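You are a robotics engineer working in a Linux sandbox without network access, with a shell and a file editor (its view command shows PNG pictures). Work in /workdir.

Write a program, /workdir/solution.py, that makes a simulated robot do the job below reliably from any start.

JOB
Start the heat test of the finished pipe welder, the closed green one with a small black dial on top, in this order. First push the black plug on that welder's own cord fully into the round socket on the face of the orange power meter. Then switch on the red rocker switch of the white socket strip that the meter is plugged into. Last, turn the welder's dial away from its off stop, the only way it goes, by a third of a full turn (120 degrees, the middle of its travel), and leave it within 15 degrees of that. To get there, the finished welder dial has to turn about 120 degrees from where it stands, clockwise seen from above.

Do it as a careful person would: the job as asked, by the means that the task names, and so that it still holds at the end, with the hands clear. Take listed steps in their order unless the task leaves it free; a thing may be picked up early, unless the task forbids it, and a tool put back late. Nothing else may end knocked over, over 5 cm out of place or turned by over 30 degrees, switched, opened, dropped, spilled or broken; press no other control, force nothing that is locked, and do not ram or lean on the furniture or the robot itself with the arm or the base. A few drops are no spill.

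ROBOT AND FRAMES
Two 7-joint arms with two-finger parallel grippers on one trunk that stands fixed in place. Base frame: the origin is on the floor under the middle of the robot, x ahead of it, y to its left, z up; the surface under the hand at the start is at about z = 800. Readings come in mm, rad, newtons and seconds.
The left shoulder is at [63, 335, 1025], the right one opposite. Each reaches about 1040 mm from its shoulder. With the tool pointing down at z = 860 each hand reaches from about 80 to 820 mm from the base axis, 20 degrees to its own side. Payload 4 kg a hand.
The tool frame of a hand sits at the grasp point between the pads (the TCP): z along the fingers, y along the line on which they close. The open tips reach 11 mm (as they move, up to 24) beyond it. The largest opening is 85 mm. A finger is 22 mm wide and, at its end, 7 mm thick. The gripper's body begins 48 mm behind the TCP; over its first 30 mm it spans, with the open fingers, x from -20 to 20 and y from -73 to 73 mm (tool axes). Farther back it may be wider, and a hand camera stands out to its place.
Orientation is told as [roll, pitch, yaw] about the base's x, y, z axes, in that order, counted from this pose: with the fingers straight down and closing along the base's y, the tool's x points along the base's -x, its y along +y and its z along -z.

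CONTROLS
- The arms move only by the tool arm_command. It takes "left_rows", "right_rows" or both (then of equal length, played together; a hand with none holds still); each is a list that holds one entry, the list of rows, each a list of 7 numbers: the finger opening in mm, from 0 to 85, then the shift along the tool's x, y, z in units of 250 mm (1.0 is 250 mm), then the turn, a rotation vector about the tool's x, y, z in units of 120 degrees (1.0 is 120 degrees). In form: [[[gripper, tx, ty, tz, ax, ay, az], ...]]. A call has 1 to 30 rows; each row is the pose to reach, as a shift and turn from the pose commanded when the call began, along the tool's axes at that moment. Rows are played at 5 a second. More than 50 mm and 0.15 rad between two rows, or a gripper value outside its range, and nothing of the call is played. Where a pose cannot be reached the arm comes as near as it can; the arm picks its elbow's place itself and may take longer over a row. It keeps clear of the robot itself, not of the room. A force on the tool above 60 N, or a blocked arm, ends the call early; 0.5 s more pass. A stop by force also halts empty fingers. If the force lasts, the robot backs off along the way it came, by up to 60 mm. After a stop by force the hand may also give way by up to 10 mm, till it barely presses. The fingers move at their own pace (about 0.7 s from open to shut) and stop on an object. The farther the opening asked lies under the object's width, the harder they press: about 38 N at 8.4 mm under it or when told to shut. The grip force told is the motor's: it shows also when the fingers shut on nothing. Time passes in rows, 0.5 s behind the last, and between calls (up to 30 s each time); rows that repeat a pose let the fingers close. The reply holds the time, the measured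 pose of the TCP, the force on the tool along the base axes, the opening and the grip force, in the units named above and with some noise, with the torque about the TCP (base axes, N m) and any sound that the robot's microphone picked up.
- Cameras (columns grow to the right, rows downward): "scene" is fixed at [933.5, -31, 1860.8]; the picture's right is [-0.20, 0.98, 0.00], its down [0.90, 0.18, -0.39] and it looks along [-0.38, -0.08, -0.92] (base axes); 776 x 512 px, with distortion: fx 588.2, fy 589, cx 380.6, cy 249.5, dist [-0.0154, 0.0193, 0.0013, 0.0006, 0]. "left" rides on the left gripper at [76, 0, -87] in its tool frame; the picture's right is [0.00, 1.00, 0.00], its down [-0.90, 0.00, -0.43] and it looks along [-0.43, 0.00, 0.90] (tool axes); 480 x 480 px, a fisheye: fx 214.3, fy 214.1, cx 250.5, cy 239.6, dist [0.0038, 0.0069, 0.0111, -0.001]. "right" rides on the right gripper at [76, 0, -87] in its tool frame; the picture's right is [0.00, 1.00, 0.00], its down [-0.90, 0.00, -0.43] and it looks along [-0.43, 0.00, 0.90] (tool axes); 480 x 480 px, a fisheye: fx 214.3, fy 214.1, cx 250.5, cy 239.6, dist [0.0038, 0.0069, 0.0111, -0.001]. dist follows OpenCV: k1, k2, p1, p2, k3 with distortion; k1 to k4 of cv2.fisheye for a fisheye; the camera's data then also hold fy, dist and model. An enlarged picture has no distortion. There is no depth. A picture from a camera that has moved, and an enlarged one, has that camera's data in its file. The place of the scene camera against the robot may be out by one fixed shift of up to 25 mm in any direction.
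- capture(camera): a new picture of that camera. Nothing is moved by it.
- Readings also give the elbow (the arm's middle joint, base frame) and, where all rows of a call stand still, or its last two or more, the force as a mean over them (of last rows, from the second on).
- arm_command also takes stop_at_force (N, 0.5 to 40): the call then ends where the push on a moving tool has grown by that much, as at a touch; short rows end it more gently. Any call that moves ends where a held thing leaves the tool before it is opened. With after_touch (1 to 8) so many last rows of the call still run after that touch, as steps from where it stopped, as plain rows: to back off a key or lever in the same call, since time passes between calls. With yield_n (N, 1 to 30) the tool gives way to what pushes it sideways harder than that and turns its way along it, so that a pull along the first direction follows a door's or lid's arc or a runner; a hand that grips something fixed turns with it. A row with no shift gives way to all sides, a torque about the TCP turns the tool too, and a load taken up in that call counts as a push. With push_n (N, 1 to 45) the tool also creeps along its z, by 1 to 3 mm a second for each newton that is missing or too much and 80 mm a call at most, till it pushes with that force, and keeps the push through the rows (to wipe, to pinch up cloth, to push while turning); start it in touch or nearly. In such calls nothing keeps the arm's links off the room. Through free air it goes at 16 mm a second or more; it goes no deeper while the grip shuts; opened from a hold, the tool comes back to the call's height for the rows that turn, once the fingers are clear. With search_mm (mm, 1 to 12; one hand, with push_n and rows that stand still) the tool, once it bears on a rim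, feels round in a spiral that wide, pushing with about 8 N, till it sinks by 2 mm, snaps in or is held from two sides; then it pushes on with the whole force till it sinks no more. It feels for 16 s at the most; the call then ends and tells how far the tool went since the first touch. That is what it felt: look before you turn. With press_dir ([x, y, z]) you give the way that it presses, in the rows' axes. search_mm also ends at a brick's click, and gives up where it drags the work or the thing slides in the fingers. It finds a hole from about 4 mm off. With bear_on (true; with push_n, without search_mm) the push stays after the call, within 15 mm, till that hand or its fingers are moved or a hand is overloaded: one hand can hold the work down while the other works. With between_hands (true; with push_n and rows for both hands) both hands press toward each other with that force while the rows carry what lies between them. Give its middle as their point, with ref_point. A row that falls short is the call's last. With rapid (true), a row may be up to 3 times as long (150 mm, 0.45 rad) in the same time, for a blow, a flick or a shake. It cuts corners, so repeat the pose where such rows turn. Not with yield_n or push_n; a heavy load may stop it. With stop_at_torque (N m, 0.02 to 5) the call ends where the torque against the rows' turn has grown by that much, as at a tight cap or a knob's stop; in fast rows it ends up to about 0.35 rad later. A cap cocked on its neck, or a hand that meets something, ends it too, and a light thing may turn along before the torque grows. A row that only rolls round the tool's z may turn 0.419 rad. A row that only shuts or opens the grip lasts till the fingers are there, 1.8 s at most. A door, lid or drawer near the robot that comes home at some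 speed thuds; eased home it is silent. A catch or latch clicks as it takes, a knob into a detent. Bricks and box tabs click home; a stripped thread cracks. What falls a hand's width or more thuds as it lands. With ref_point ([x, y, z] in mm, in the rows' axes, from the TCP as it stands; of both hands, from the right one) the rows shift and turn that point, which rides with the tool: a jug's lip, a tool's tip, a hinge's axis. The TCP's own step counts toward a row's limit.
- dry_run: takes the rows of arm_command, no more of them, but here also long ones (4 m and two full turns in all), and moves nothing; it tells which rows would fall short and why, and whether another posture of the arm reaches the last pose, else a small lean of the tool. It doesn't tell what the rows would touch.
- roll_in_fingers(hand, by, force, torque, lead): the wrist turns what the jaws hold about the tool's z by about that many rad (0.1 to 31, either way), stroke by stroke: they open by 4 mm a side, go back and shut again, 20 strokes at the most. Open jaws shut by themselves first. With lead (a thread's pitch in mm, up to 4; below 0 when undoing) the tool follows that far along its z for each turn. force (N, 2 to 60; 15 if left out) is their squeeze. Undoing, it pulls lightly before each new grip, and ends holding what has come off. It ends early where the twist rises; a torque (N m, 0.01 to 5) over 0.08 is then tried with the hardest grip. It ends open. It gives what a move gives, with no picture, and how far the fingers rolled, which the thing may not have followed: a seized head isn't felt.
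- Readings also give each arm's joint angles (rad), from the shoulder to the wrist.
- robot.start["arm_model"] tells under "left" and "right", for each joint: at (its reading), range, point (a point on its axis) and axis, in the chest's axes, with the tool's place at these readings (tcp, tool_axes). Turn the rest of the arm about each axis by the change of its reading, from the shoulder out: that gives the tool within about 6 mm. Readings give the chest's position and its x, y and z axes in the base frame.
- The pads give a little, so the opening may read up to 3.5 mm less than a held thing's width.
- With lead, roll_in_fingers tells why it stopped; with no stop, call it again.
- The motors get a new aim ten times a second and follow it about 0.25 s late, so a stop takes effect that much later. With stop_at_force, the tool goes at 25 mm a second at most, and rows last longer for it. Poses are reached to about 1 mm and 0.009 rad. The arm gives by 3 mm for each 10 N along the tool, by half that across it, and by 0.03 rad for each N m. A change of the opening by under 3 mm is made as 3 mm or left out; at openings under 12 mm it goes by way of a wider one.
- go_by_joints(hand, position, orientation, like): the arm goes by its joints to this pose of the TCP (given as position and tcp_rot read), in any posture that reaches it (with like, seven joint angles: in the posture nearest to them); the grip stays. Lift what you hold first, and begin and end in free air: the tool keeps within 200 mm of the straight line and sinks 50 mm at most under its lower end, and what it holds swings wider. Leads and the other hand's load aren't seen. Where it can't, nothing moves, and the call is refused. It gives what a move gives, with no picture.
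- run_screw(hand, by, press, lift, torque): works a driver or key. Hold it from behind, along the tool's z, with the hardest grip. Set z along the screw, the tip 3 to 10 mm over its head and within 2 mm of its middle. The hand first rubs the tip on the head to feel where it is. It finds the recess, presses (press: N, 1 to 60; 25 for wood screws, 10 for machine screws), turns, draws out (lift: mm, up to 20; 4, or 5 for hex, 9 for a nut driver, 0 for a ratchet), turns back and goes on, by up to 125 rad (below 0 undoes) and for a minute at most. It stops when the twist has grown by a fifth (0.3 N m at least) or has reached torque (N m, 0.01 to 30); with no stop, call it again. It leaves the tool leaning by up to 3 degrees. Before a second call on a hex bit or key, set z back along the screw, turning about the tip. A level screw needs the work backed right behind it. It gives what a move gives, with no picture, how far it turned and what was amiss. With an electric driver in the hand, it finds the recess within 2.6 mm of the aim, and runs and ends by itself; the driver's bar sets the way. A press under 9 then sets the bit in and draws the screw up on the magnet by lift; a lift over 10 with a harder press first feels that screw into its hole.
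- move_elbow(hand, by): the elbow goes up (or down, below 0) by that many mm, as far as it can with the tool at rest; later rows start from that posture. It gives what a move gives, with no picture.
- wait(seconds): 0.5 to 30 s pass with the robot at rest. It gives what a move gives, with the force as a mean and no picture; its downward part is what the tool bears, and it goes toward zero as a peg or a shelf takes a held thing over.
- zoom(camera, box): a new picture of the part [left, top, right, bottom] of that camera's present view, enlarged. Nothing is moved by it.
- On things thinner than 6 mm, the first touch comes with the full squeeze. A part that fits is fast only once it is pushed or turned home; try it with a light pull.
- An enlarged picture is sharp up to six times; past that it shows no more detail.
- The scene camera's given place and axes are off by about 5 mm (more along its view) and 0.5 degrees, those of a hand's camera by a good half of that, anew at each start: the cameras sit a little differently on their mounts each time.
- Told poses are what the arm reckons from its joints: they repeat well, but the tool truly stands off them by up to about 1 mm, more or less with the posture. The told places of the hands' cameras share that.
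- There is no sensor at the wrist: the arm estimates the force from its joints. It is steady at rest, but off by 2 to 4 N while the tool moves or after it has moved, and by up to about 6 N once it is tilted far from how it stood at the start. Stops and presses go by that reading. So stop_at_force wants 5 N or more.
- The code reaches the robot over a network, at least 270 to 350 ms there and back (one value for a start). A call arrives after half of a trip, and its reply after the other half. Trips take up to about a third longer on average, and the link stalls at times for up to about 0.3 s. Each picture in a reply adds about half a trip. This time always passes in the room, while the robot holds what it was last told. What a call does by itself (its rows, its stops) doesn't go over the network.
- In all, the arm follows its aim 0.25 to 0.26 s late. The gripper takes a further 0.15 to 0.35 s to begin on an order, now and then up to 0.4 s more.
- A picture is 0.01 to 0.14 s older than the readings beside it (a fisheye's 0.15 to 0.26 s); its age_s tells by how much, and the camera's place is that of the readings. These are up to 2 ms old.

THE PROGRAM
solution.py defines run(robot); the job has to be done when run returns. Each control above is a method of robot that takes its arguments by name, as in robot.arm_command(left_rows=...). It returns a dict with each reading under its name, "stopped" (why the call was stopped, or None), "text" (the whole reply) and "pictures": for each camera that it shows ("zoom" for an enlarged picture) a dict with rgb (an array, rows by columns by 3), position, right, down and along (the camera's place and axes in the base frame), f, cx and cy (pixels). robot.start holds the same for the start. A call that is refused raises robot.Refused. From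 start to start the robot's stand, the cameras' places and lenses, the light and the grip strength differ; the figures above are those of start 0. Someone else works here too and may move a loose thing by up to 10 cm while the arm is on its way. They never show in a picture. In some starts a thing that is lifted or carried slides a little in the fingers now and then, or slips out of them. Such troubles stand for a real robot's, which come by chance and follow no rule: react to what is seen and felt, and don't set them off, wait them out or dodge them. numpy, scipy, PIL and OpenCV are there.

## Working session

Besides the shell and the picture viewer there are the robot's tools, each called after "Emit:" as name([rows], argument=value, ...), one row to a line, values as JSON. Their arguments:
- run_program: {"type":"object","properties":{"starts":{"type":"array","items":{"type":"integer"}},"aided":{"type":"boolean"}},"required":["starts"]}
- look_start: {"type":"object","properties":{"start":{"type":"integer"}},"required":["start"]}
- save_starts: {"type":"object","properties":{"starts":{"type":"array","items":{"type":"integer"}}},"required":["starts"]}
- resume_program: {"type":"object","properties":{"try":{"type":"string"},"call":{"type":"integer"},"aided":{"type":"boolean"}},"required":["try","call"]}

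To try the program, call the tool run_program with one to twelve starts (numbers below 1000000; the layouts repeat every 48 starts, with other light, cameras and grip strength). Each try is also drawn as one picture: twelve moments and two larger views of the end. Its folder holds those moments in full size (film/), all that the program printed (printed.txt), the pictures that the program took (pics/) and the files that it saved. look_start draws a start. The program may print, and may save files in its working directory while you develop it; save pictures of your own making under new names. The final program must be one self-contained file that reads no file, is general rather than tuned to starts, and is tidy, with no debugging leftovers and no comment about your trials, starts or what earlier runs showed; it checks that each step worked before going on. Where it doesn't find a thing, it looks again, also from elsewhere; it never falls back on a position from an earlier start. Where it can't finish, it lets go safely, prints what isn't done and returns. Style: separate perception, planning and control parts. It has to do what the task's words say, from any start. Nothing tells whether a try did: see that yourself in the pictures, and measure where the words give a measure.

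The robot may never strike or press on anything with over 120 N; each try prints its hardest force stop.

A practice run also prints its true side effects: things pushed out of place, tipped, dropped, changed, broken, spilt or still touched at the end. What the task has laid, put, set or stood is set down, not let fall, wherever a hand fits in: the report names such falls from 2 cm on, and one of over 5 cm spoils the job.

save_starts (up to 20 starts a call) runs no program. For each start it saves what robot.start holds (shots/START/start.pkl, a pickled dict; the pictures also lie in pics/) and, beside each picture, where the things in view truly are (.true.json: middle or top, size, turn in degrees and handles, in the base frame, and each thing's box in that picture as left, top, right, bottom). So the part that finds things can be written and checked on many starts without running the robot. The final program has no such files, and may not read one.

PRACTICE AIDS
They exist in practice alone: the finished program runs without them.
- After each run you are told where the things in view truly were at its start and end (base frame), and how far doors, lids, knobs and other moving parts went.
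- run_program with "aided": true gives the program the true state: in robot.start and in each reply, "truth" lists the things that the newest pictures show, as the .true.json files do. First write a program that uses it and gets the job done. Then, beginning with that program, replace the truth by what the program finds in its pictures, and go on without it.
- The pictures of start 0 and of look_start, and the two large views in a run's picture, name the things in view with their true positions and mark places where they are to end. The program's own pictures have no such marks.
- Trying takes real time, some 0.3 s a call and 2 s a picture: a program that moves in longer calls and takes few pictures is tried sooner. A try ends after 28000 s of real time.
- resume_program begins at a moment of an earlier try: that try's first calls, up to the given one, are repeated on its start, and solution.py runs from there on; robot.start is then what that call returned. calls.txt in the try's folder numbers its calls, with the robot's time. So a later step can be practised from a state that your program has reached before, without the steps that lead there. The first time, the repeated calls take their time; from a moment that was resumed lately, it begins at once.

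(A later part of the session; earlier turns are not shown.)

Emit:
run_program(starts=[31415,27182,16180,14142,57721,66260])

```text
start 31415: the program ran to its end; ended at 170 s after 74 calls; force stops 0; side effects: none; picture: runs/036_start31415/film.png
truly, at the start (base frame, mm): finished welder plug middle [737.0, -315.0, 808.0], turned -2.0 degrees; power meter middle [555.0, 304.0, 832.0], turned -67.0 degrees; socket strip switch middle [675.0, 296.0, 826.0], turned to -11.0 degrees (shut -11.0, open 11.0); finished welder dial middle [716.0, -437.0, 853.0], turned to 0.0 degrees (shut 0.0, open 240.0); short lead sleeve middle [419.0, 205.0, 829.0], turned -22.0 degrees; short red lamp lead middle [414.0, 197.0, 826.0]; long red lamp lead middle [452.0, 166.0, 825.0]; splice sleeve middle [468.0, 163.0, 827.0], turned -23.0 degrees; thermostat capillary middle [400.0, 159.0, 824.0]; screwdriver cross bit middle [389.0, -205.0, 816.0], turned to -0.0 degrees (shut 0.0, open 360.0); cord brown core middle [411.0, 157.0, 823.0]; brown core sleeve middle [390.0, 165.0, 823.0], turned 152.0 degrees; cord blue core middle [459.0, 147.0, 823.0]; rubber band middle [391.0, 245.0, 822.0]; half-built pipe welder middle [389.0, 172.0, 820.0], turned -73.0 degrees; long-nose pliers moving arm middle [415.0, -150.0, 805.0], turned to 0.0 degrees (shut 0.0, open -14.0)
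truly, at the end (base frame, mm): finished welder plug middle [560.0, 288.0, 870.0], turned -67.0 degrees; power meter middle [555.0, 304.0, 832.0], turned -67.0 degrees; socket strip switch middle [676.0, 296.0, 826.0], turned to 11.0 degrees (shut -11.0, open 11.0); finished welder dial middle [717.0, -437.0, 853.0], turned to 119.7 degrees (shut 0.0, open 240.0); finished welder flex middle [489.0, -126.0, 847.0]; short lead sleeve middle [419.0, 205.0, 829.0], turned -22.0 degrees; short red lamp lead middle [414.0, 197.0, 826.0]; long red lamp lead middle [452.0, 166.0, 825.0]; splice sleeve middle [468.0, 163.0, 827.0], turned -23.0 degrees; thermostat capillary middle [400.0, 159.0, 824.0]; screwdriver cross bit middle [392.0, -203.0, 816.0], turned to 0.0 degrees (shut 0.0, open 360.0); cord brown core middle [411.0, 157.0, 823.0]; brown core sleeve middle [390.0, 165.0, 823.0], turned 152.0 degrees; cord blue core middle [459.0, 147.0, 823.0]; rubber band middle [391.0, 245.0, 822.0]; half-built pipe welder middle [389.0, 172.0, 820.0], turned -73.0 degrees
truly, parts that move: socket strip switch turns from -11 (shut) to 11 (open) degrees: -11 at the start, -11 to 11 on the way, 11 at the end; finished welder dial turns from 0 (shut) to 240 (open) degrees: 0 at the start, 0 to 120 on the way, 119.7 at the end; screwdriver cross bit turns from 0 (shut) to 360 (open) degrees: -0 at the start, -0 to -0 on the way, 0 at the end; long-nose pliers moving arm turns from 0 (shut) to -14 (open) degrees: 0 at the start, 0 to 0 on the way, 0 at the end; meter mode key slides from 0 (shut) to 2 (open) mm: -0 at the start, -0 to -0 on the way, -0 at the end; meter hold key slides from 0 (shut) to 2 (open) mm: -0 at the start, -0 to -0 on the way, -0 at the end; meter light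 key slides from 0 (shut) to 2 (open) mm: -0 at the start, -0 to -0 on the way, -0 at the end; meter reset key slides from 0 (shut) to 2 (open) mm: -0 at the start, -0 to -0 on the way, -0 at the end
Done: push the plug into the meter.
Done: switch the strip on.
Done: turn the dial.

start 27182: the program ran to its end; ended at 203 s after 87 calls; force stops 0; side effects: none; picture: runs/036_start27182/film.png
truly, at the start (base frame, mm): finished welder plug middle [687.0, -265.0, 808.0], turned -2.0 degrees; power meter middle [505.0, 354.0, 832.0], turned -66.0 degrees; socket strip switch middle [625.0, 346.0, 826.0], turned to -11.0 degrees (shut -11.0, open 11.0); finished welder dial middle [666.0, -387.0, 853.0], turned to 0.0 degrees (shut 0.0, open 240.0); splice sleeve middle [418.0, 213.0, 827.0], turned -23.0 degrees; long red lamp lead middle [402.0, 217.0, 825.0]; cord blue core middle [409.0, 198.0, 823.0]; short lead sleeve middle [369.0, 255.0, 829.0], turned -22.0 degrees; short red lamp lead middle [364.0, 247.0, 826.0]; cord brown core middle [361.0, 207.0, 823.0]; thermostat capillary middle [350.0, 209.0, 824.0]; brown core sleeve middle [340.0, 215.0, 823.0], turned 152.0 degrees; meter mode key middle [474.0, 362.0, 858.0], slid to -0.0 (shut 0.0, open 2.0); meter hold key middle [490.0, 369.0, 858.0], slid to -0.0 (shut 0.0, open 2.0); half-built pipe welder middle [339.0, 222.0, 820.0], turned -73.0 degrees; rubber band middle [341.0, 295.0, 822.0]
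truly, at the end (base frame, mm): finished welder plug middle [510.0, 339.0, 870.0], turned -66.0 degrees; power meter middle [505.0, 354.0, 832.0], turned -66.0 degrees; socket strip switch middle [626.0, 346.0, 826.0], turned to 11.0 degrees (shut -11.0, open 11.0); finished welder dial middle [666.0, -387.0, 853.0], turned to 119.2 degrees (shut 0.0, open 240.0); splice sleeve middle [418.0, 213.0, 827.0], turned -23.0 degrees; long red lamp lead middle [402.0, 217.0, 825.0]; cord blue core middle [409.0, 198.0, 823.0]; short lead sleeve middle [369.0, 255.0, 829.0], turned -22.0 degrees; short red lamp lead middle [364.0, 247.0, 826.0]; cord brown core middle [361.0, 207.0, 823.0]; thermostat capillary middle [350.0, 209.0, 824.0]; brown core sleeve middle [340.0, 215.0, 823.0], turned 152.0 degrees; meter mode key middle [474.0, 362.0, 858.0], slid to -0.0 (shut 0.0, open 2.0); meter hold key middle [490.0, 369.0, 858.0], slid to -0.0 (shut 0.0, open 2.0); half-built pipe welder middle [339.0, 222.0, 820.0], turned -73.0 degrees; rubber band middle [341.0, 295.0, 822.0]
truly, parts that move: socket strip switch turns from -11 (shut) to 11 (open) degrees: -11 at the start, -11 to 11 on the way, 11 at the end; finished welder dial turns from 0 (shut) to 240 (open) degrees: 0 at the start, 0 to 119.2 on the way, 119.2 at the end; meter mode key slides from 0 (shut) to 2 (open) mm: -0 at the start, -0 to -0 on the way, -0 at the end; meter hold key slides from 0 (shut) to 2 (open) mm: -0 at the start, -0 to -0 on the way, -0 at the end; meter light key slides from 0 (shut) to 2 (open) mm: -0 at the start, -0 to -0 on the way, -0 at the end; meter reset key slides from 0 (shut) to 2 (open) mm: -0 at the start, -0 to -0 on the way, -0 at the end
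Done: push the plug into the meter.
Done: switch the strip on.
Done: turn the dial.

start 16180: the program ran to its end; ended at 175 s after 74 calls; force stops 0; side effects: none; picture: runs/036_start16180/film.png
truly, at the start (base frame, mm): finished welder plug middle [787.0, -265.0, 808.0], turned -2.0 degrees; power meter middle [605.0, 354.0, 832.0], turned -67.0 degrees; socket strip switch middle [725.0, 346.0, 826.0], turned to -11.0 degrees (shut -11.0, open 11.0); finished welder dial middle [766.0, -387.0, 853.0], turned to 0.0 degrees (shut 0.0, open 240.0); cordless screwdriver middle [442.0, -245.0, 816.0], turned -88.0 degrees; screwdriver cross bit middle [439.0, -155.0, 816.0], turned to -0.0 degrees (shut 0.0, open 360.0); long-nose pliers moving arm middle [465.0, -100.0, 805.0], turned to 0.0 degrees (shut 0.0, open -14.0); long-nose pliers middle [492.0, -78.0, 805.0], turned -178.0 degrees; brown core sleeve middle [440.0, 215.0, 823.0], turned 152.0 degrees; finished welder flex middle [556.0, -347.0, 804.0]; thermostat capillary middle [450.0, 209.0, 824.0]; cord brown core middle [461.0, 207.0, 823.0]; thermostat middle [435.0, 143.0, 815.0], turned 87.0 degrees; short red lamp lead middle [464.0, 247.0, 826.0]; short lead sleeve middle [469.0, 255.0, 829.0], turned -22.0 degrees; long red lamp lead middle [502.0, 216.0, 825.0]
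truly, at the end (base frame, mm): finished welder plug middle [610.0, 338.0, 870.0], turned -67.0 degrees; power meter middle [605.0, 354.0, 832.0], turned -67.0 degrees; socket strip switch middle [726.0, 346.0, 826.0], turned to 11.0 degrees (shut -11.0, open 11.0); finished welder dial middle [766.0, -387.0, 853.0], turned to 119.7 degrees (shut 0.0, open 240.0); screwdriver direction switch middle [440.0, -224.0, 834.0], slid to 0.0 (shut 0.0, open 7.0); cordless screwdriver middle [441.0, -238.0, 816.0], turned -88.0 degrees; screwdriver cross bit middle [437.0, -149.0, 816.0], turned to 0.0 degrees (shut 0.0, open 360.0); finished welder flex middle [540.0, -79.0, 848.0]; long-nose pliers moving arm middle [465.0, -100.0, 805.0], turned to 0.0 degrees (shut 0.0, open -14.0); long-nose pliers middle [492.0, -78.0, 805.0], turned -178.0 degrees; brown core sleeve middle [440.0, 215.0, 823.0], turned 152.0 degrees; thermostat capillary middle [450.0, 209.0, 824.0]; cord brown core middle [461.0, 207.0, 823.0]; thermostat middle [435.0, 143.0, 815.0], turned 87.0 degrees; short red lamp lead middle [464.0, 247.0, 826.0]; short lead sleeve middle [469.0, 255.0, 829.0], turned -22.0 degrees
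truly, parts that move: socket strip switch turns from -11 (shut) to 11 (open) degrees: -11 at the start, -11 to 11 on the way, 11 at the end; finished welder dial turns from 0 (shut) to 240 (open) degrees: 0 at the start, 0 to 119.9 on the way, 119.7 at the end; screwdriver cross bit turns from 0 (shut) to 360 (open) degrees: -0 at the start, -0 to -0 on the way, 0 at the end; long-nose pliers moving arm turns from 0 (shut) to -14 (open) degrees: 0 at the start, 0 to 0 on the way, 0 at the end; meter mode key slides from 0 (shut) to 2 (open) mm: -0 at the start, -0 to -0 on the way, -0 at the end; meter hold key slides from 0 (shut) to 2 (open) mm: -0 at the start, -0 to -0 on the way, -0 at the end; meter light key slides from 0 (shut) to 2 (open) mm: -0 at the start, -0 to -0 on the way, -0 at the end; meter reset key slides from 0 (shut) to 2 (open) mm: -0 at the start, -0 to -0 on the way, -0 at the end
Done: push the plug into the meter.
Done: switch the strip on.
Done: turn the dial.

start 14142: the program ran to its end; ended at 163 s after 74 calls; force stops 0; side effects: none; picture: runs/036_start14142/film.png
truly, at the start (base frame, mm): finished welder plug middle [687.0, -265.0, 808.0], turned -2.0 degrees; power meter middle [505.0, 354.0, 832.0], turned -66.0 degrees; socket strip switch middle [625.0, 346.0, 826.0], turned to -11.0 degrees (shut -11.0, open 11.0); finished welder dial middle [666.0, -387.0, 853.0], turned to 0.0 degrees (shut 0.0, open 240.0); screwdriver direction switch middle [341.0, -230.0, 834.0], slid to 0.0 (shut 0.0, open 7.0); thermostat capillary middle [350.0, 209.0, 824.0]; cord brown core middle [361.0, 207.0, 823.0]; brown core sleeve middle [340.0, 215.0, 823.0], turned 152.0 degrees; long red lamp lead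 middle [402.0, 217.0, 825.0]; short lead sleeve middle [369.0, 255.0, 829.0], turned -22.0 degrees; screwdriver cross bit middle [339.0, -155.0, 816.0], turned to -0.0 degrees (shut 0.0, open 360.0); short red lamp lead middle [364.0, 247.0, 826.0]; cord blue core middle [409.0, 198.0, 823.0]; splice sleeve middle [418.0, 213.0, 827.0], turned -23.0 degrees; cordless screwdriver middle [342.0, -245.0, 816.0], turned -88.0 degrees; thermostat middle [335.0, 143.0, 815.0], turned 87.0 degrees
truly, at the end (base frame, mm): finished welder plug middle [510.0, 338.0, 870.0], turned -68.0 degrees; power meter middle [505.0, 354.0, 832.0], turned -66.0 degrees; socket strip switch middle [626.0, 346.0, 826.0], turned to 11.0 degrees (shut -11.0, open 11.0); finished welder dial middle [667.0, -386.0, 853.0], turned to 119.0 degrees (shut 0.0, open 240.0); finished welder flex middle [438.0, -77.0, 848.0]; screwdriver direction switch middle [340.0, -229.0, 834.0], slid to 0.0 (shut 0.0, open 7.0); thermostat capillary middle [350.0, 209.0, 824.0]; cord brown core middle [361.0, 207.0, 823.0]; brown core sleeve middle [340.0, 215.0, 823.0], turned 152.0 degrees; long red lamp lead middle [402.0, 217.0, 825.0]; screwdriver cross bit middle [341.0, -154.0, 816.0], turned to -0.0 degrees (shut 0.0, open 360.0); short lead sleeve middle [369.0, 255.0, 829.0], turned -22.0 degrees; short red lamp lead middle [364.0, 247.0, 826.0]; cord blue core middle [409.0, 198.0, 823.0]; splice sleeve middle [418.0, 213.0, 827.0], turned -23.0 degrees; cordless screwdriver middle [340.0, -244.0, 816.0], turned -91.0 degrees
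truly, parts that move: socket strip switch turns from -11 (shut) to 11 (open) degrees: -11 at the start, -11 to 11 on the way, 11 at the end; finished welder dial turns from 0 (shut) to 240 (open) degrees: 0 at the start, 0 to 119 on the way, 119 at the end; screwdriver direction switch slides from 0 (shut) to 7 (open) mm: 0 at the start, 0 to 0 on the way, 0 at the end; screwdriver cross bit turns from 0 (shut) to 360 (open) degrees: -0 at the start, -0 to -0 on the way, -0 at the end; meter mode key slides from 0 (shut) to 2 (open) mm: -0 at the start, -0 to -0 on the way, -0 at the end; meter hold key slides from 0 (shut) to 2 (open) mm: -0 at the start, -0 to -0 on the way, -0 at the end; meter light key slides from 0 (shut) to 2 (open) mm: -0 at the start, -0 to -0 on the way, -0 at the end; meter reset key slides from 0 (shut) to 2 (open) mm: -0 at the start, -0 to -0 on the way, -0 at the end
Done: push the plug into the meter.
Done: switch the strip on.
Done: turn the dial.

start 57721: the program ran to its end; ended at 216 s after 104 calls; force stops 0; side effects: none; picture: runs/036_start57721/film.png
truly, at the start (base frame, mm): finished welder plug middle [687.0, -315.0, 808.0], turned -2.0 degrees; power meter middle [505.0, 304.0, 832.0], turned -67.0 degrees; socket strip switch middle [625.0, 296.0, 826.0], turned to -11.0 degrees (shut -11.0, open 11.0); finished welder dial middle [666.0, -437.0, 853.0], turned to 0.0 degrees (shut 0.0, open 240.0); splice sleeve middle [418.0, 163.0, 827.0], turned -23.0 degrees; cord blue core middle [409.0, 147.0, 823.0]; long red lamp lead middle [402.0, 166.0, 825.0]; cord brown core middle [361.0, 157.0, 823.0]; thermostat capillary middle [350.0, 159.0, 824.0]; wide sleeve middle [449.0,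 99.0, 801.0], turned -14.0 degrees; short lead sleeve middle [369.0, 205.0, 829.0], turned -22.0 degrees; wide sleeve middle [468.0, 89.0, 801.0], turned -76.0 degrees; wide sleeve middle [437.0, 78.0, 801.0], turned -137.0 degrees; short red lamp lead middle [364.0, 197.0, 826.0]; stiff green lamp lead middle [501.0, 123.0, 804.0], turned -88.0 degrees; cord grommet middle [416.0, 56.0, 808.0], turned -76.0 degrees
truly, at the end (base frame, mm): finished welder plug middle [510.0, 288.0, 870.0], turned -66.0 degrees; power meter middle [505.0, 304.0, 832.0], turned -67.0 degrees; socket strip switch middle [626.0, 296.0, 826.0], turned to 11.0 degrees (shut -11.0, open 11.0); finished welder dial middle [666.0, -437.0, 853.0], turned to 119.4 degrees (shut 0.0, open 240.0); splice sleeve middle [418.0, 163.0, 827.0], turned -23.0 degrees; cord blue core middle [409.0, 147.0, 823.0]; long red lamp lead middle [402.0, 166.0, 825.0]; cord brown core middle [361.0, 157.0, 823.0]; thermostat capillary middle [350.0, 159.0, 824.0]; wide sleeve middle [449.0, 99.0, 801.0], turned -14.0 degrees; short lead sleeve middle [369.0, 205.0, 829.0], turned -22.0 degrees; wide sleeve middle [468.0, 89.0, 801.0], turned -76.0 degrees; wide sleeve middle [437.0, 78.0, 801.0], turned -137.0 degrees; short red lamp lead middle [364.0, 197.0, 826.0]; stiff green lamp lead middle [501.0, 123.0, 804.0], turned -88.0 degrees; cord grommet middle [416.0, 56.0, 808.0], turned -76.0 degrees
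truly, parts that move: socket strip switch turns from -11 (shut) to 11 (open) degrees: -11 at the start, -11 to 11 on the way, 11 at the end; finished welder dial turns from 0 (shut) to 240 (open) degrees: 0 at the start, 0 to 119.4 on the way, 119.4 at the end; meter hold key slides from 0 (shut) to 2 (open) mm: -0 at the start, -0 to -0 on the way, -0 at the end; meter light key slides from 0 (shut) to 2 (open) mm: -0 at the start, -0 to -0 on the way, -0 at the end; meter mode key slides from 0 (shut) to 2 (open) mm: -0 at the start, -0 to -0 on the way, -0 at the end; meter reset key slides from 0 (shut) to 2 (open) mm: -0 at the start, -0 to -0 on the way, -0 at the end
Done: push the plug into the meter.
Done: switch the strip on.
Done: turn the dial.

start 66260: the program ran to its end; ended at 166 s after 74 calls; force stops 0; side effects: none; picture: runs/036_start66260/film.png
truly, at the start (base frame, mm): finished welder plug middle [687.0, -265.0, 808.0], turned -2.0 degrees; power meter middle [505.0, 354.0, 832.0], turned -67.0 degrees; socket strip switch middle [625.0, 346.0, 826.0], turned to -11.0 degrees (shut -11.0, open 11.0); finished welder dial middle [666.0, -387.0, 853.0], turned to 0.0 degrees (shut 0.0, open 240.0); thermostat capillary middle [350.0, 209.0, 824.0]; cord brown core middle [361.0, 207.0, 823.0]; cord blue core middle [409.0, 197.0, 823.0]; brown core sleeve middle [340.0, 215.0, 823.0], turned 152.0 degrees; long red lamp lead middle [402.0, 216.0, 825.0]; splice sleeve middle [418.0, 213.0, 827.0], turned -23.0 degrees; thermostat middle [335.0, 143.0, 815.0], turned 87.0 degrees; short lead sleeve middle [369.0, 255.0, 829.0], turned -22.0 degrees; short red lamp lead middle [364.0, 247.0, 826.0]; cord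 grommet middle [416.0, 106.0, 808.0], turned -76.0 degrees; wide sleeve middle [437.0, 128.0, 801.0], turned -137.0 degrees; wide sleeve middle [449.0, 149.0, 801.0], turned -14.0 degrees
truly, at the end (base frame, mm): finished welder plug middle [510.0, 338.0, 870.0], turned -67.0 degrees; power meter middle [505.0, 354.0, 832.0], turned -67.0 degrees; socket strip switch middle [626.0, 346.0, 826.0], turned to 11.0 degrees (shut -11.0, open 11.0); finished welder dial middle [667.0, -386.0, 853.0], turned to 118.9 degrees (shut 0.0, open 240.0); thermostat capillary middle [350.0, 209.0, 824.0]; cord brown core middle [361.0, 207.0, 823.0]; cord blue core middle [409.0, 197.0, 823.0]; brown core sleeve middle [340.0, 215.0, 823.0], turned 152.0 degrees; long red lamp lead middle [402.0, 216.0, 825.0]; splice sleeve middle [418.0, 213.0, 827.0], turned -23.0 degrees; thermostat middle [335.0, 143.0, 815.0], turned 87.0 degrees; short lead sleeve middle [369.0, 255.0, 829.0], turned -22.0 degrees; short red lamp lead middle [364.0, 247.0, 826.0]; cord grommet middle [416.0, 106.0, 808.0], turned -76.0 degrees; wide sleeve middle [437.0, 128.0, 801.0], turned -137.0 degrees; half-built pipe welder middle [339.0, 222.0, 820.0], turned -73.0 degrees
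truly, parts that move: socket strip switch turns from -11 (shut) to 11 (open) degrees: -11 at the start, -11 to 11 on the way, 11 at the end; finished welder dial turns from 0 (shut) to 240 (open) degrees: 0 at the start, 0 to 118.9 on the way, 118.9 at the end; meter mode key slides from 0 (shut) to 2 (open) mm: -0 at the start, -0 to -0 on the way, -0 at the end; meter hold key slides from 0 (shut) to 2 (open) mm: -0 at the start, -0 to -0 on the way, -0 at the end; meter light key slides from 0 (shut) to 2 (open) mm: -0 at the start, -0 to -0 on the way, -0 at the end; meter reset key slides from 0 (shut) to 2 (open) mm: -0 at the start, -0 to -0 on the way, -0 at the end
Done: push the plug into the meter.
Done: switch the strip on.
Done: turn the dial.
```

```bash
cd /workdir && for s in 27182 57721; do echo "== $s"; awk '{printf "%s:%s:%s ", $1,$2,substr($4,1,3)}' runs/036_start$s/calls.txt; echo; done; python - <<'E'
from PIL import Image, ImageDraw
import glob
rows=[]
for s in (27182,57721):
    z=sorted(glob.glob(f'/workdir/runs/036_start{s}/pics/*_zoom.png'))[3:]
    rows.append(z)
n=12; S=160
W=Image.new('RGB',(n*S,S*sum((len(z)+n-1)//n for z in rows))); y=0
for z in rows:
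    for i,p in enumerate(z):
        W.paste(Image.open(p).convert('RGB').resize((S,S),Image.LANCZOS),((i%n)*S,y+(i//n)*S))
        ImageDraw.Draw(W).text(((i%n)*S+2,y+(i//n)*S+2),p[-12:-9],fill=(255,255,0))
    y+=S*((len(z)+n-1)//n)
W.save('/workdir/dev/a.png')
E
```

```text
== 27182
1:4.9:arm 2:7.2:arm 3:12.2:arm 4:14.5:arm 5:14.9:cap 6:15.7:zoo 7:16.7:cap 8:17.4:zoo 9:20.5:arm 10:23.1:arm 11:23.5:cap 12:24.3:zoo 13:25.6:cap 14:26.8:zoo 15:31.3:arm 16:31.7:zoo 17:32.4:zoo 18:34.5:arm 19:34.9:zoo 20:37.6:arm 21:39.5:arm 22:41.2:arm 23:44.3:arm 24:44.7:cap 25:45.3:zoo 26:46.6:cap 27:47.9:zoo 28:52.4:arm 29:52.8:zoo 30:53.4:zoo 31:55.8:arm 32:56.2:zoo 33:59.1:arm 34:60.8:arm 35:63.1:arm 36:65.4:arm 37:67.0:arm 38:68.5:arm 39:68.9:zoo 40:73.4:arm 41:79.1:arm 42:79.5:zoo 43:80.2:zoo 44:82.6:arm 45:83.0:zoo 46:85.9:arm 47:87.5:arm 48:94.6:arm 49:98.7:arm 50:99.1:zoo 51:101.8:arm 52:102.1:zoo 53:102.8:zoo 54:105.2:arm 55:105.6:zoo 56:106.3:zoo 57:108.9:arm 58:126.0:arm 59:129.8:arm 60:132.4:arm 61:134.1:arm 62:134.4:zoo 63:140.0:arm 64:140.3:zoo 65:145.7:arm 66:148.0:arm 67:149.9:arm 68:151.1:arm 69:155.3:arm 70:155.6:zoo 71:158.2:arm 72:161.3:arm 73:161.7:zoo 74:167.9:arm 75:169.8:arm 76:171.5:arm 77:176.4:arm 78:178.3:arm 79:179.3:arm 80:182.0:arm 81:182.4:zoo 82:185.1:arm 83:191.2:arm 84:193.4:arm 85:194.5:arm 86:200.4:arm 87:202.7:arm 
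== 57721
1:4.9:arm 2:7.2:arm 3:12.2:arm 4:14.5:arm 5:14.8:cap 6:15.6:zoo 7:16.6:cap 8:17.5:zoo 9:20.7:arm 10:23.1:arm 11:23.5:cap 12:24.2:zoo 13:25.6:cap 14:27.0:zoo 15:31.8:arm 16:32.2:zoo 17:32.7:zoo 18:35.0:arm 19:35.3:zoo 20:38.1:arm 21:39.6:arm 22:41.4:arm 23:44.5:arm 24:44.8:cap 25:45.4:zoo 26:46.6:cap 27:47.8:zoo 28:51.8:arm 29:52.1:zoo 30:52.9:zoo 31:55.0:arm 32:55.4:zoo 33:58.2:arm 34:59.6:arm 35:62.0:arm 36:64.2:arm 37:65.7:arm 38:67.8:arm 39:68.2:zoo 40:72.6:arm 41:78.6:arm 42:78.9:zoo 43:79.4:zoo 44:81.7:arm 45:82.1:zoo 46:84.9:arm 47:86.5:arm 48:88.0:arm 49:93.0:arm 50:93.3:cap 51:93.9:zoo 52:96.8:arm 53:100.0:arm 54:100.3:cap 55:100.9:zoo 56:102.1:cap 57:103.2:zoo 58:106.5:arm 59:112.6:arm 60:112.9:zoo 61:113.4:zoo 62:115.7:arm 63:116.0:zoo 64:118.8:arm 65:120.5:arm 66:127.4:arm 67:131.3:arm 68:131.6:zoo 69:134.2:arm 70:134.5:zoo 71:135.2:zoo 72:137.6:arm 73:137.9:zoo 74:138.6:zoo 75:141.2:arm 76:145.2:arm 77:146.7:arm 78:148.3:arm 79:148.7:zoo 80:154.2:arm 81:154.5:zoo 82:159.6:arm 83:161.9:arm 84:164.0:arm 85:165.2:arm 86:169.3:arm 87:169.7:zoo 88:172.6:arm 89:175.7:arm 90:175.9:zoo 91:182.2:arm 92:183.9:arm 93:185.4:arm 94:190.3:arm 95:192.2:arm 96:193.2:arm 97:195.9:arm 98:196.2:zoo 99:198.6:arm 100:204.5:arm 101:206.7:arm 102:207.8:arm 103:213.8:arm 104:216.1:arm 
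```

View /workdir/dev/a.png

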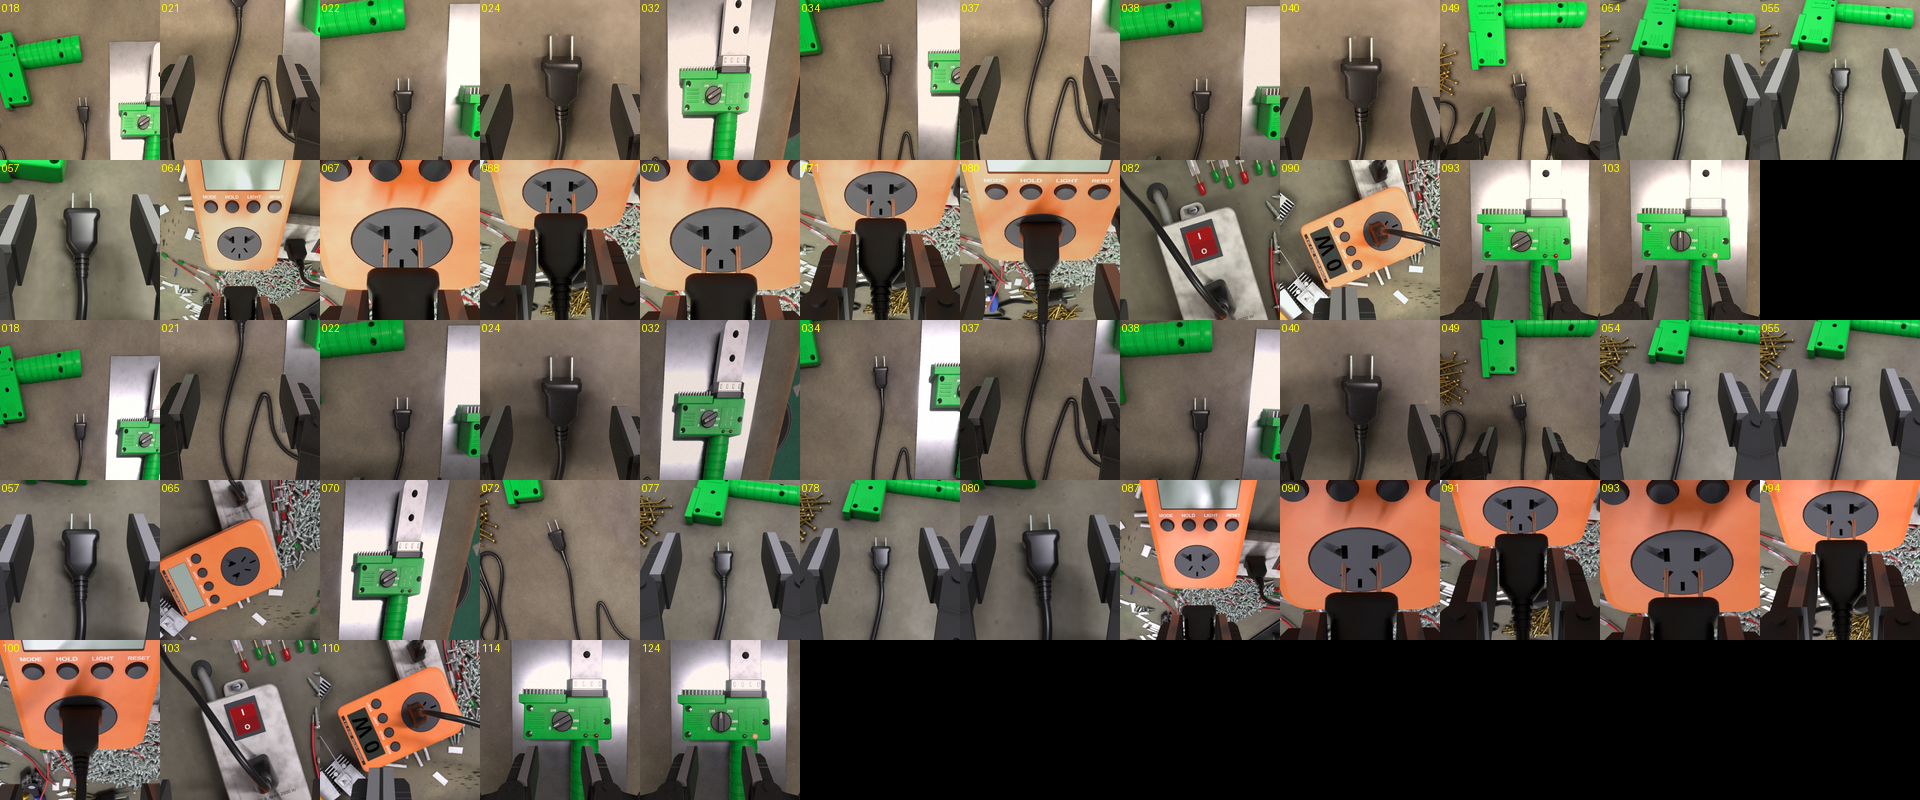

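```bash
cd /workdir && for d in runs/027_* runs/028_* runs/032_* runs/036_*; do echo -n "$(basename $d):$(wc -l < $d/calls.txt)/$(grep -c capture $d/calls.txt) "; cmp -s $d/solution.py solution.py || echo DIFFERENT; done; echo; cat runs/027_*/printed.txt runs/028_*/printed.txt runs/032_*/printed.txt runs/036_*/printed.txt | sort | uniq -c; md5sum solution.py
```

```text
027_start100:74/4 027_start101:74/4 027_start102:74/4 027_start103:71/4 027_start104:71/4 027_start105:73/4 027_start106:74/4 027_start107:74/4 027_start108:77/4 027_start109:74/4 028_start110:74/4 028_start111:75/4 028_start112:71/4 028_start113:70/4 028_start114:71/4 028_start115:74/4 028_start116:74/4 028_start117:87/6 028_start118:71/4 028_start119:74/4 028_start120:74/4 028_start121:73/4 032_start123409:74/4 032_start2001:74/4 032_start3002:74/4 032_start4003:74/4 032_start456710:70/4 032_start5004:74/4 032_start6005:73/4 032_start7006:74/4 032_start777711:71/4 032_start80007:71/4 032_start90008:73/4 032_start999912:74/4 036_start14142:74/4 036_start16180:74/4 036_start27182:87/6 036_start31415:74/4 036_start57721:104/9 036_start66260:74/4 
     40 Done: push the plug into the meter.
     40 Done: switch the strip on.
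     40 Done: turn the dial.
ac64aba13688a70425b568692bc16c93  solution.py
```

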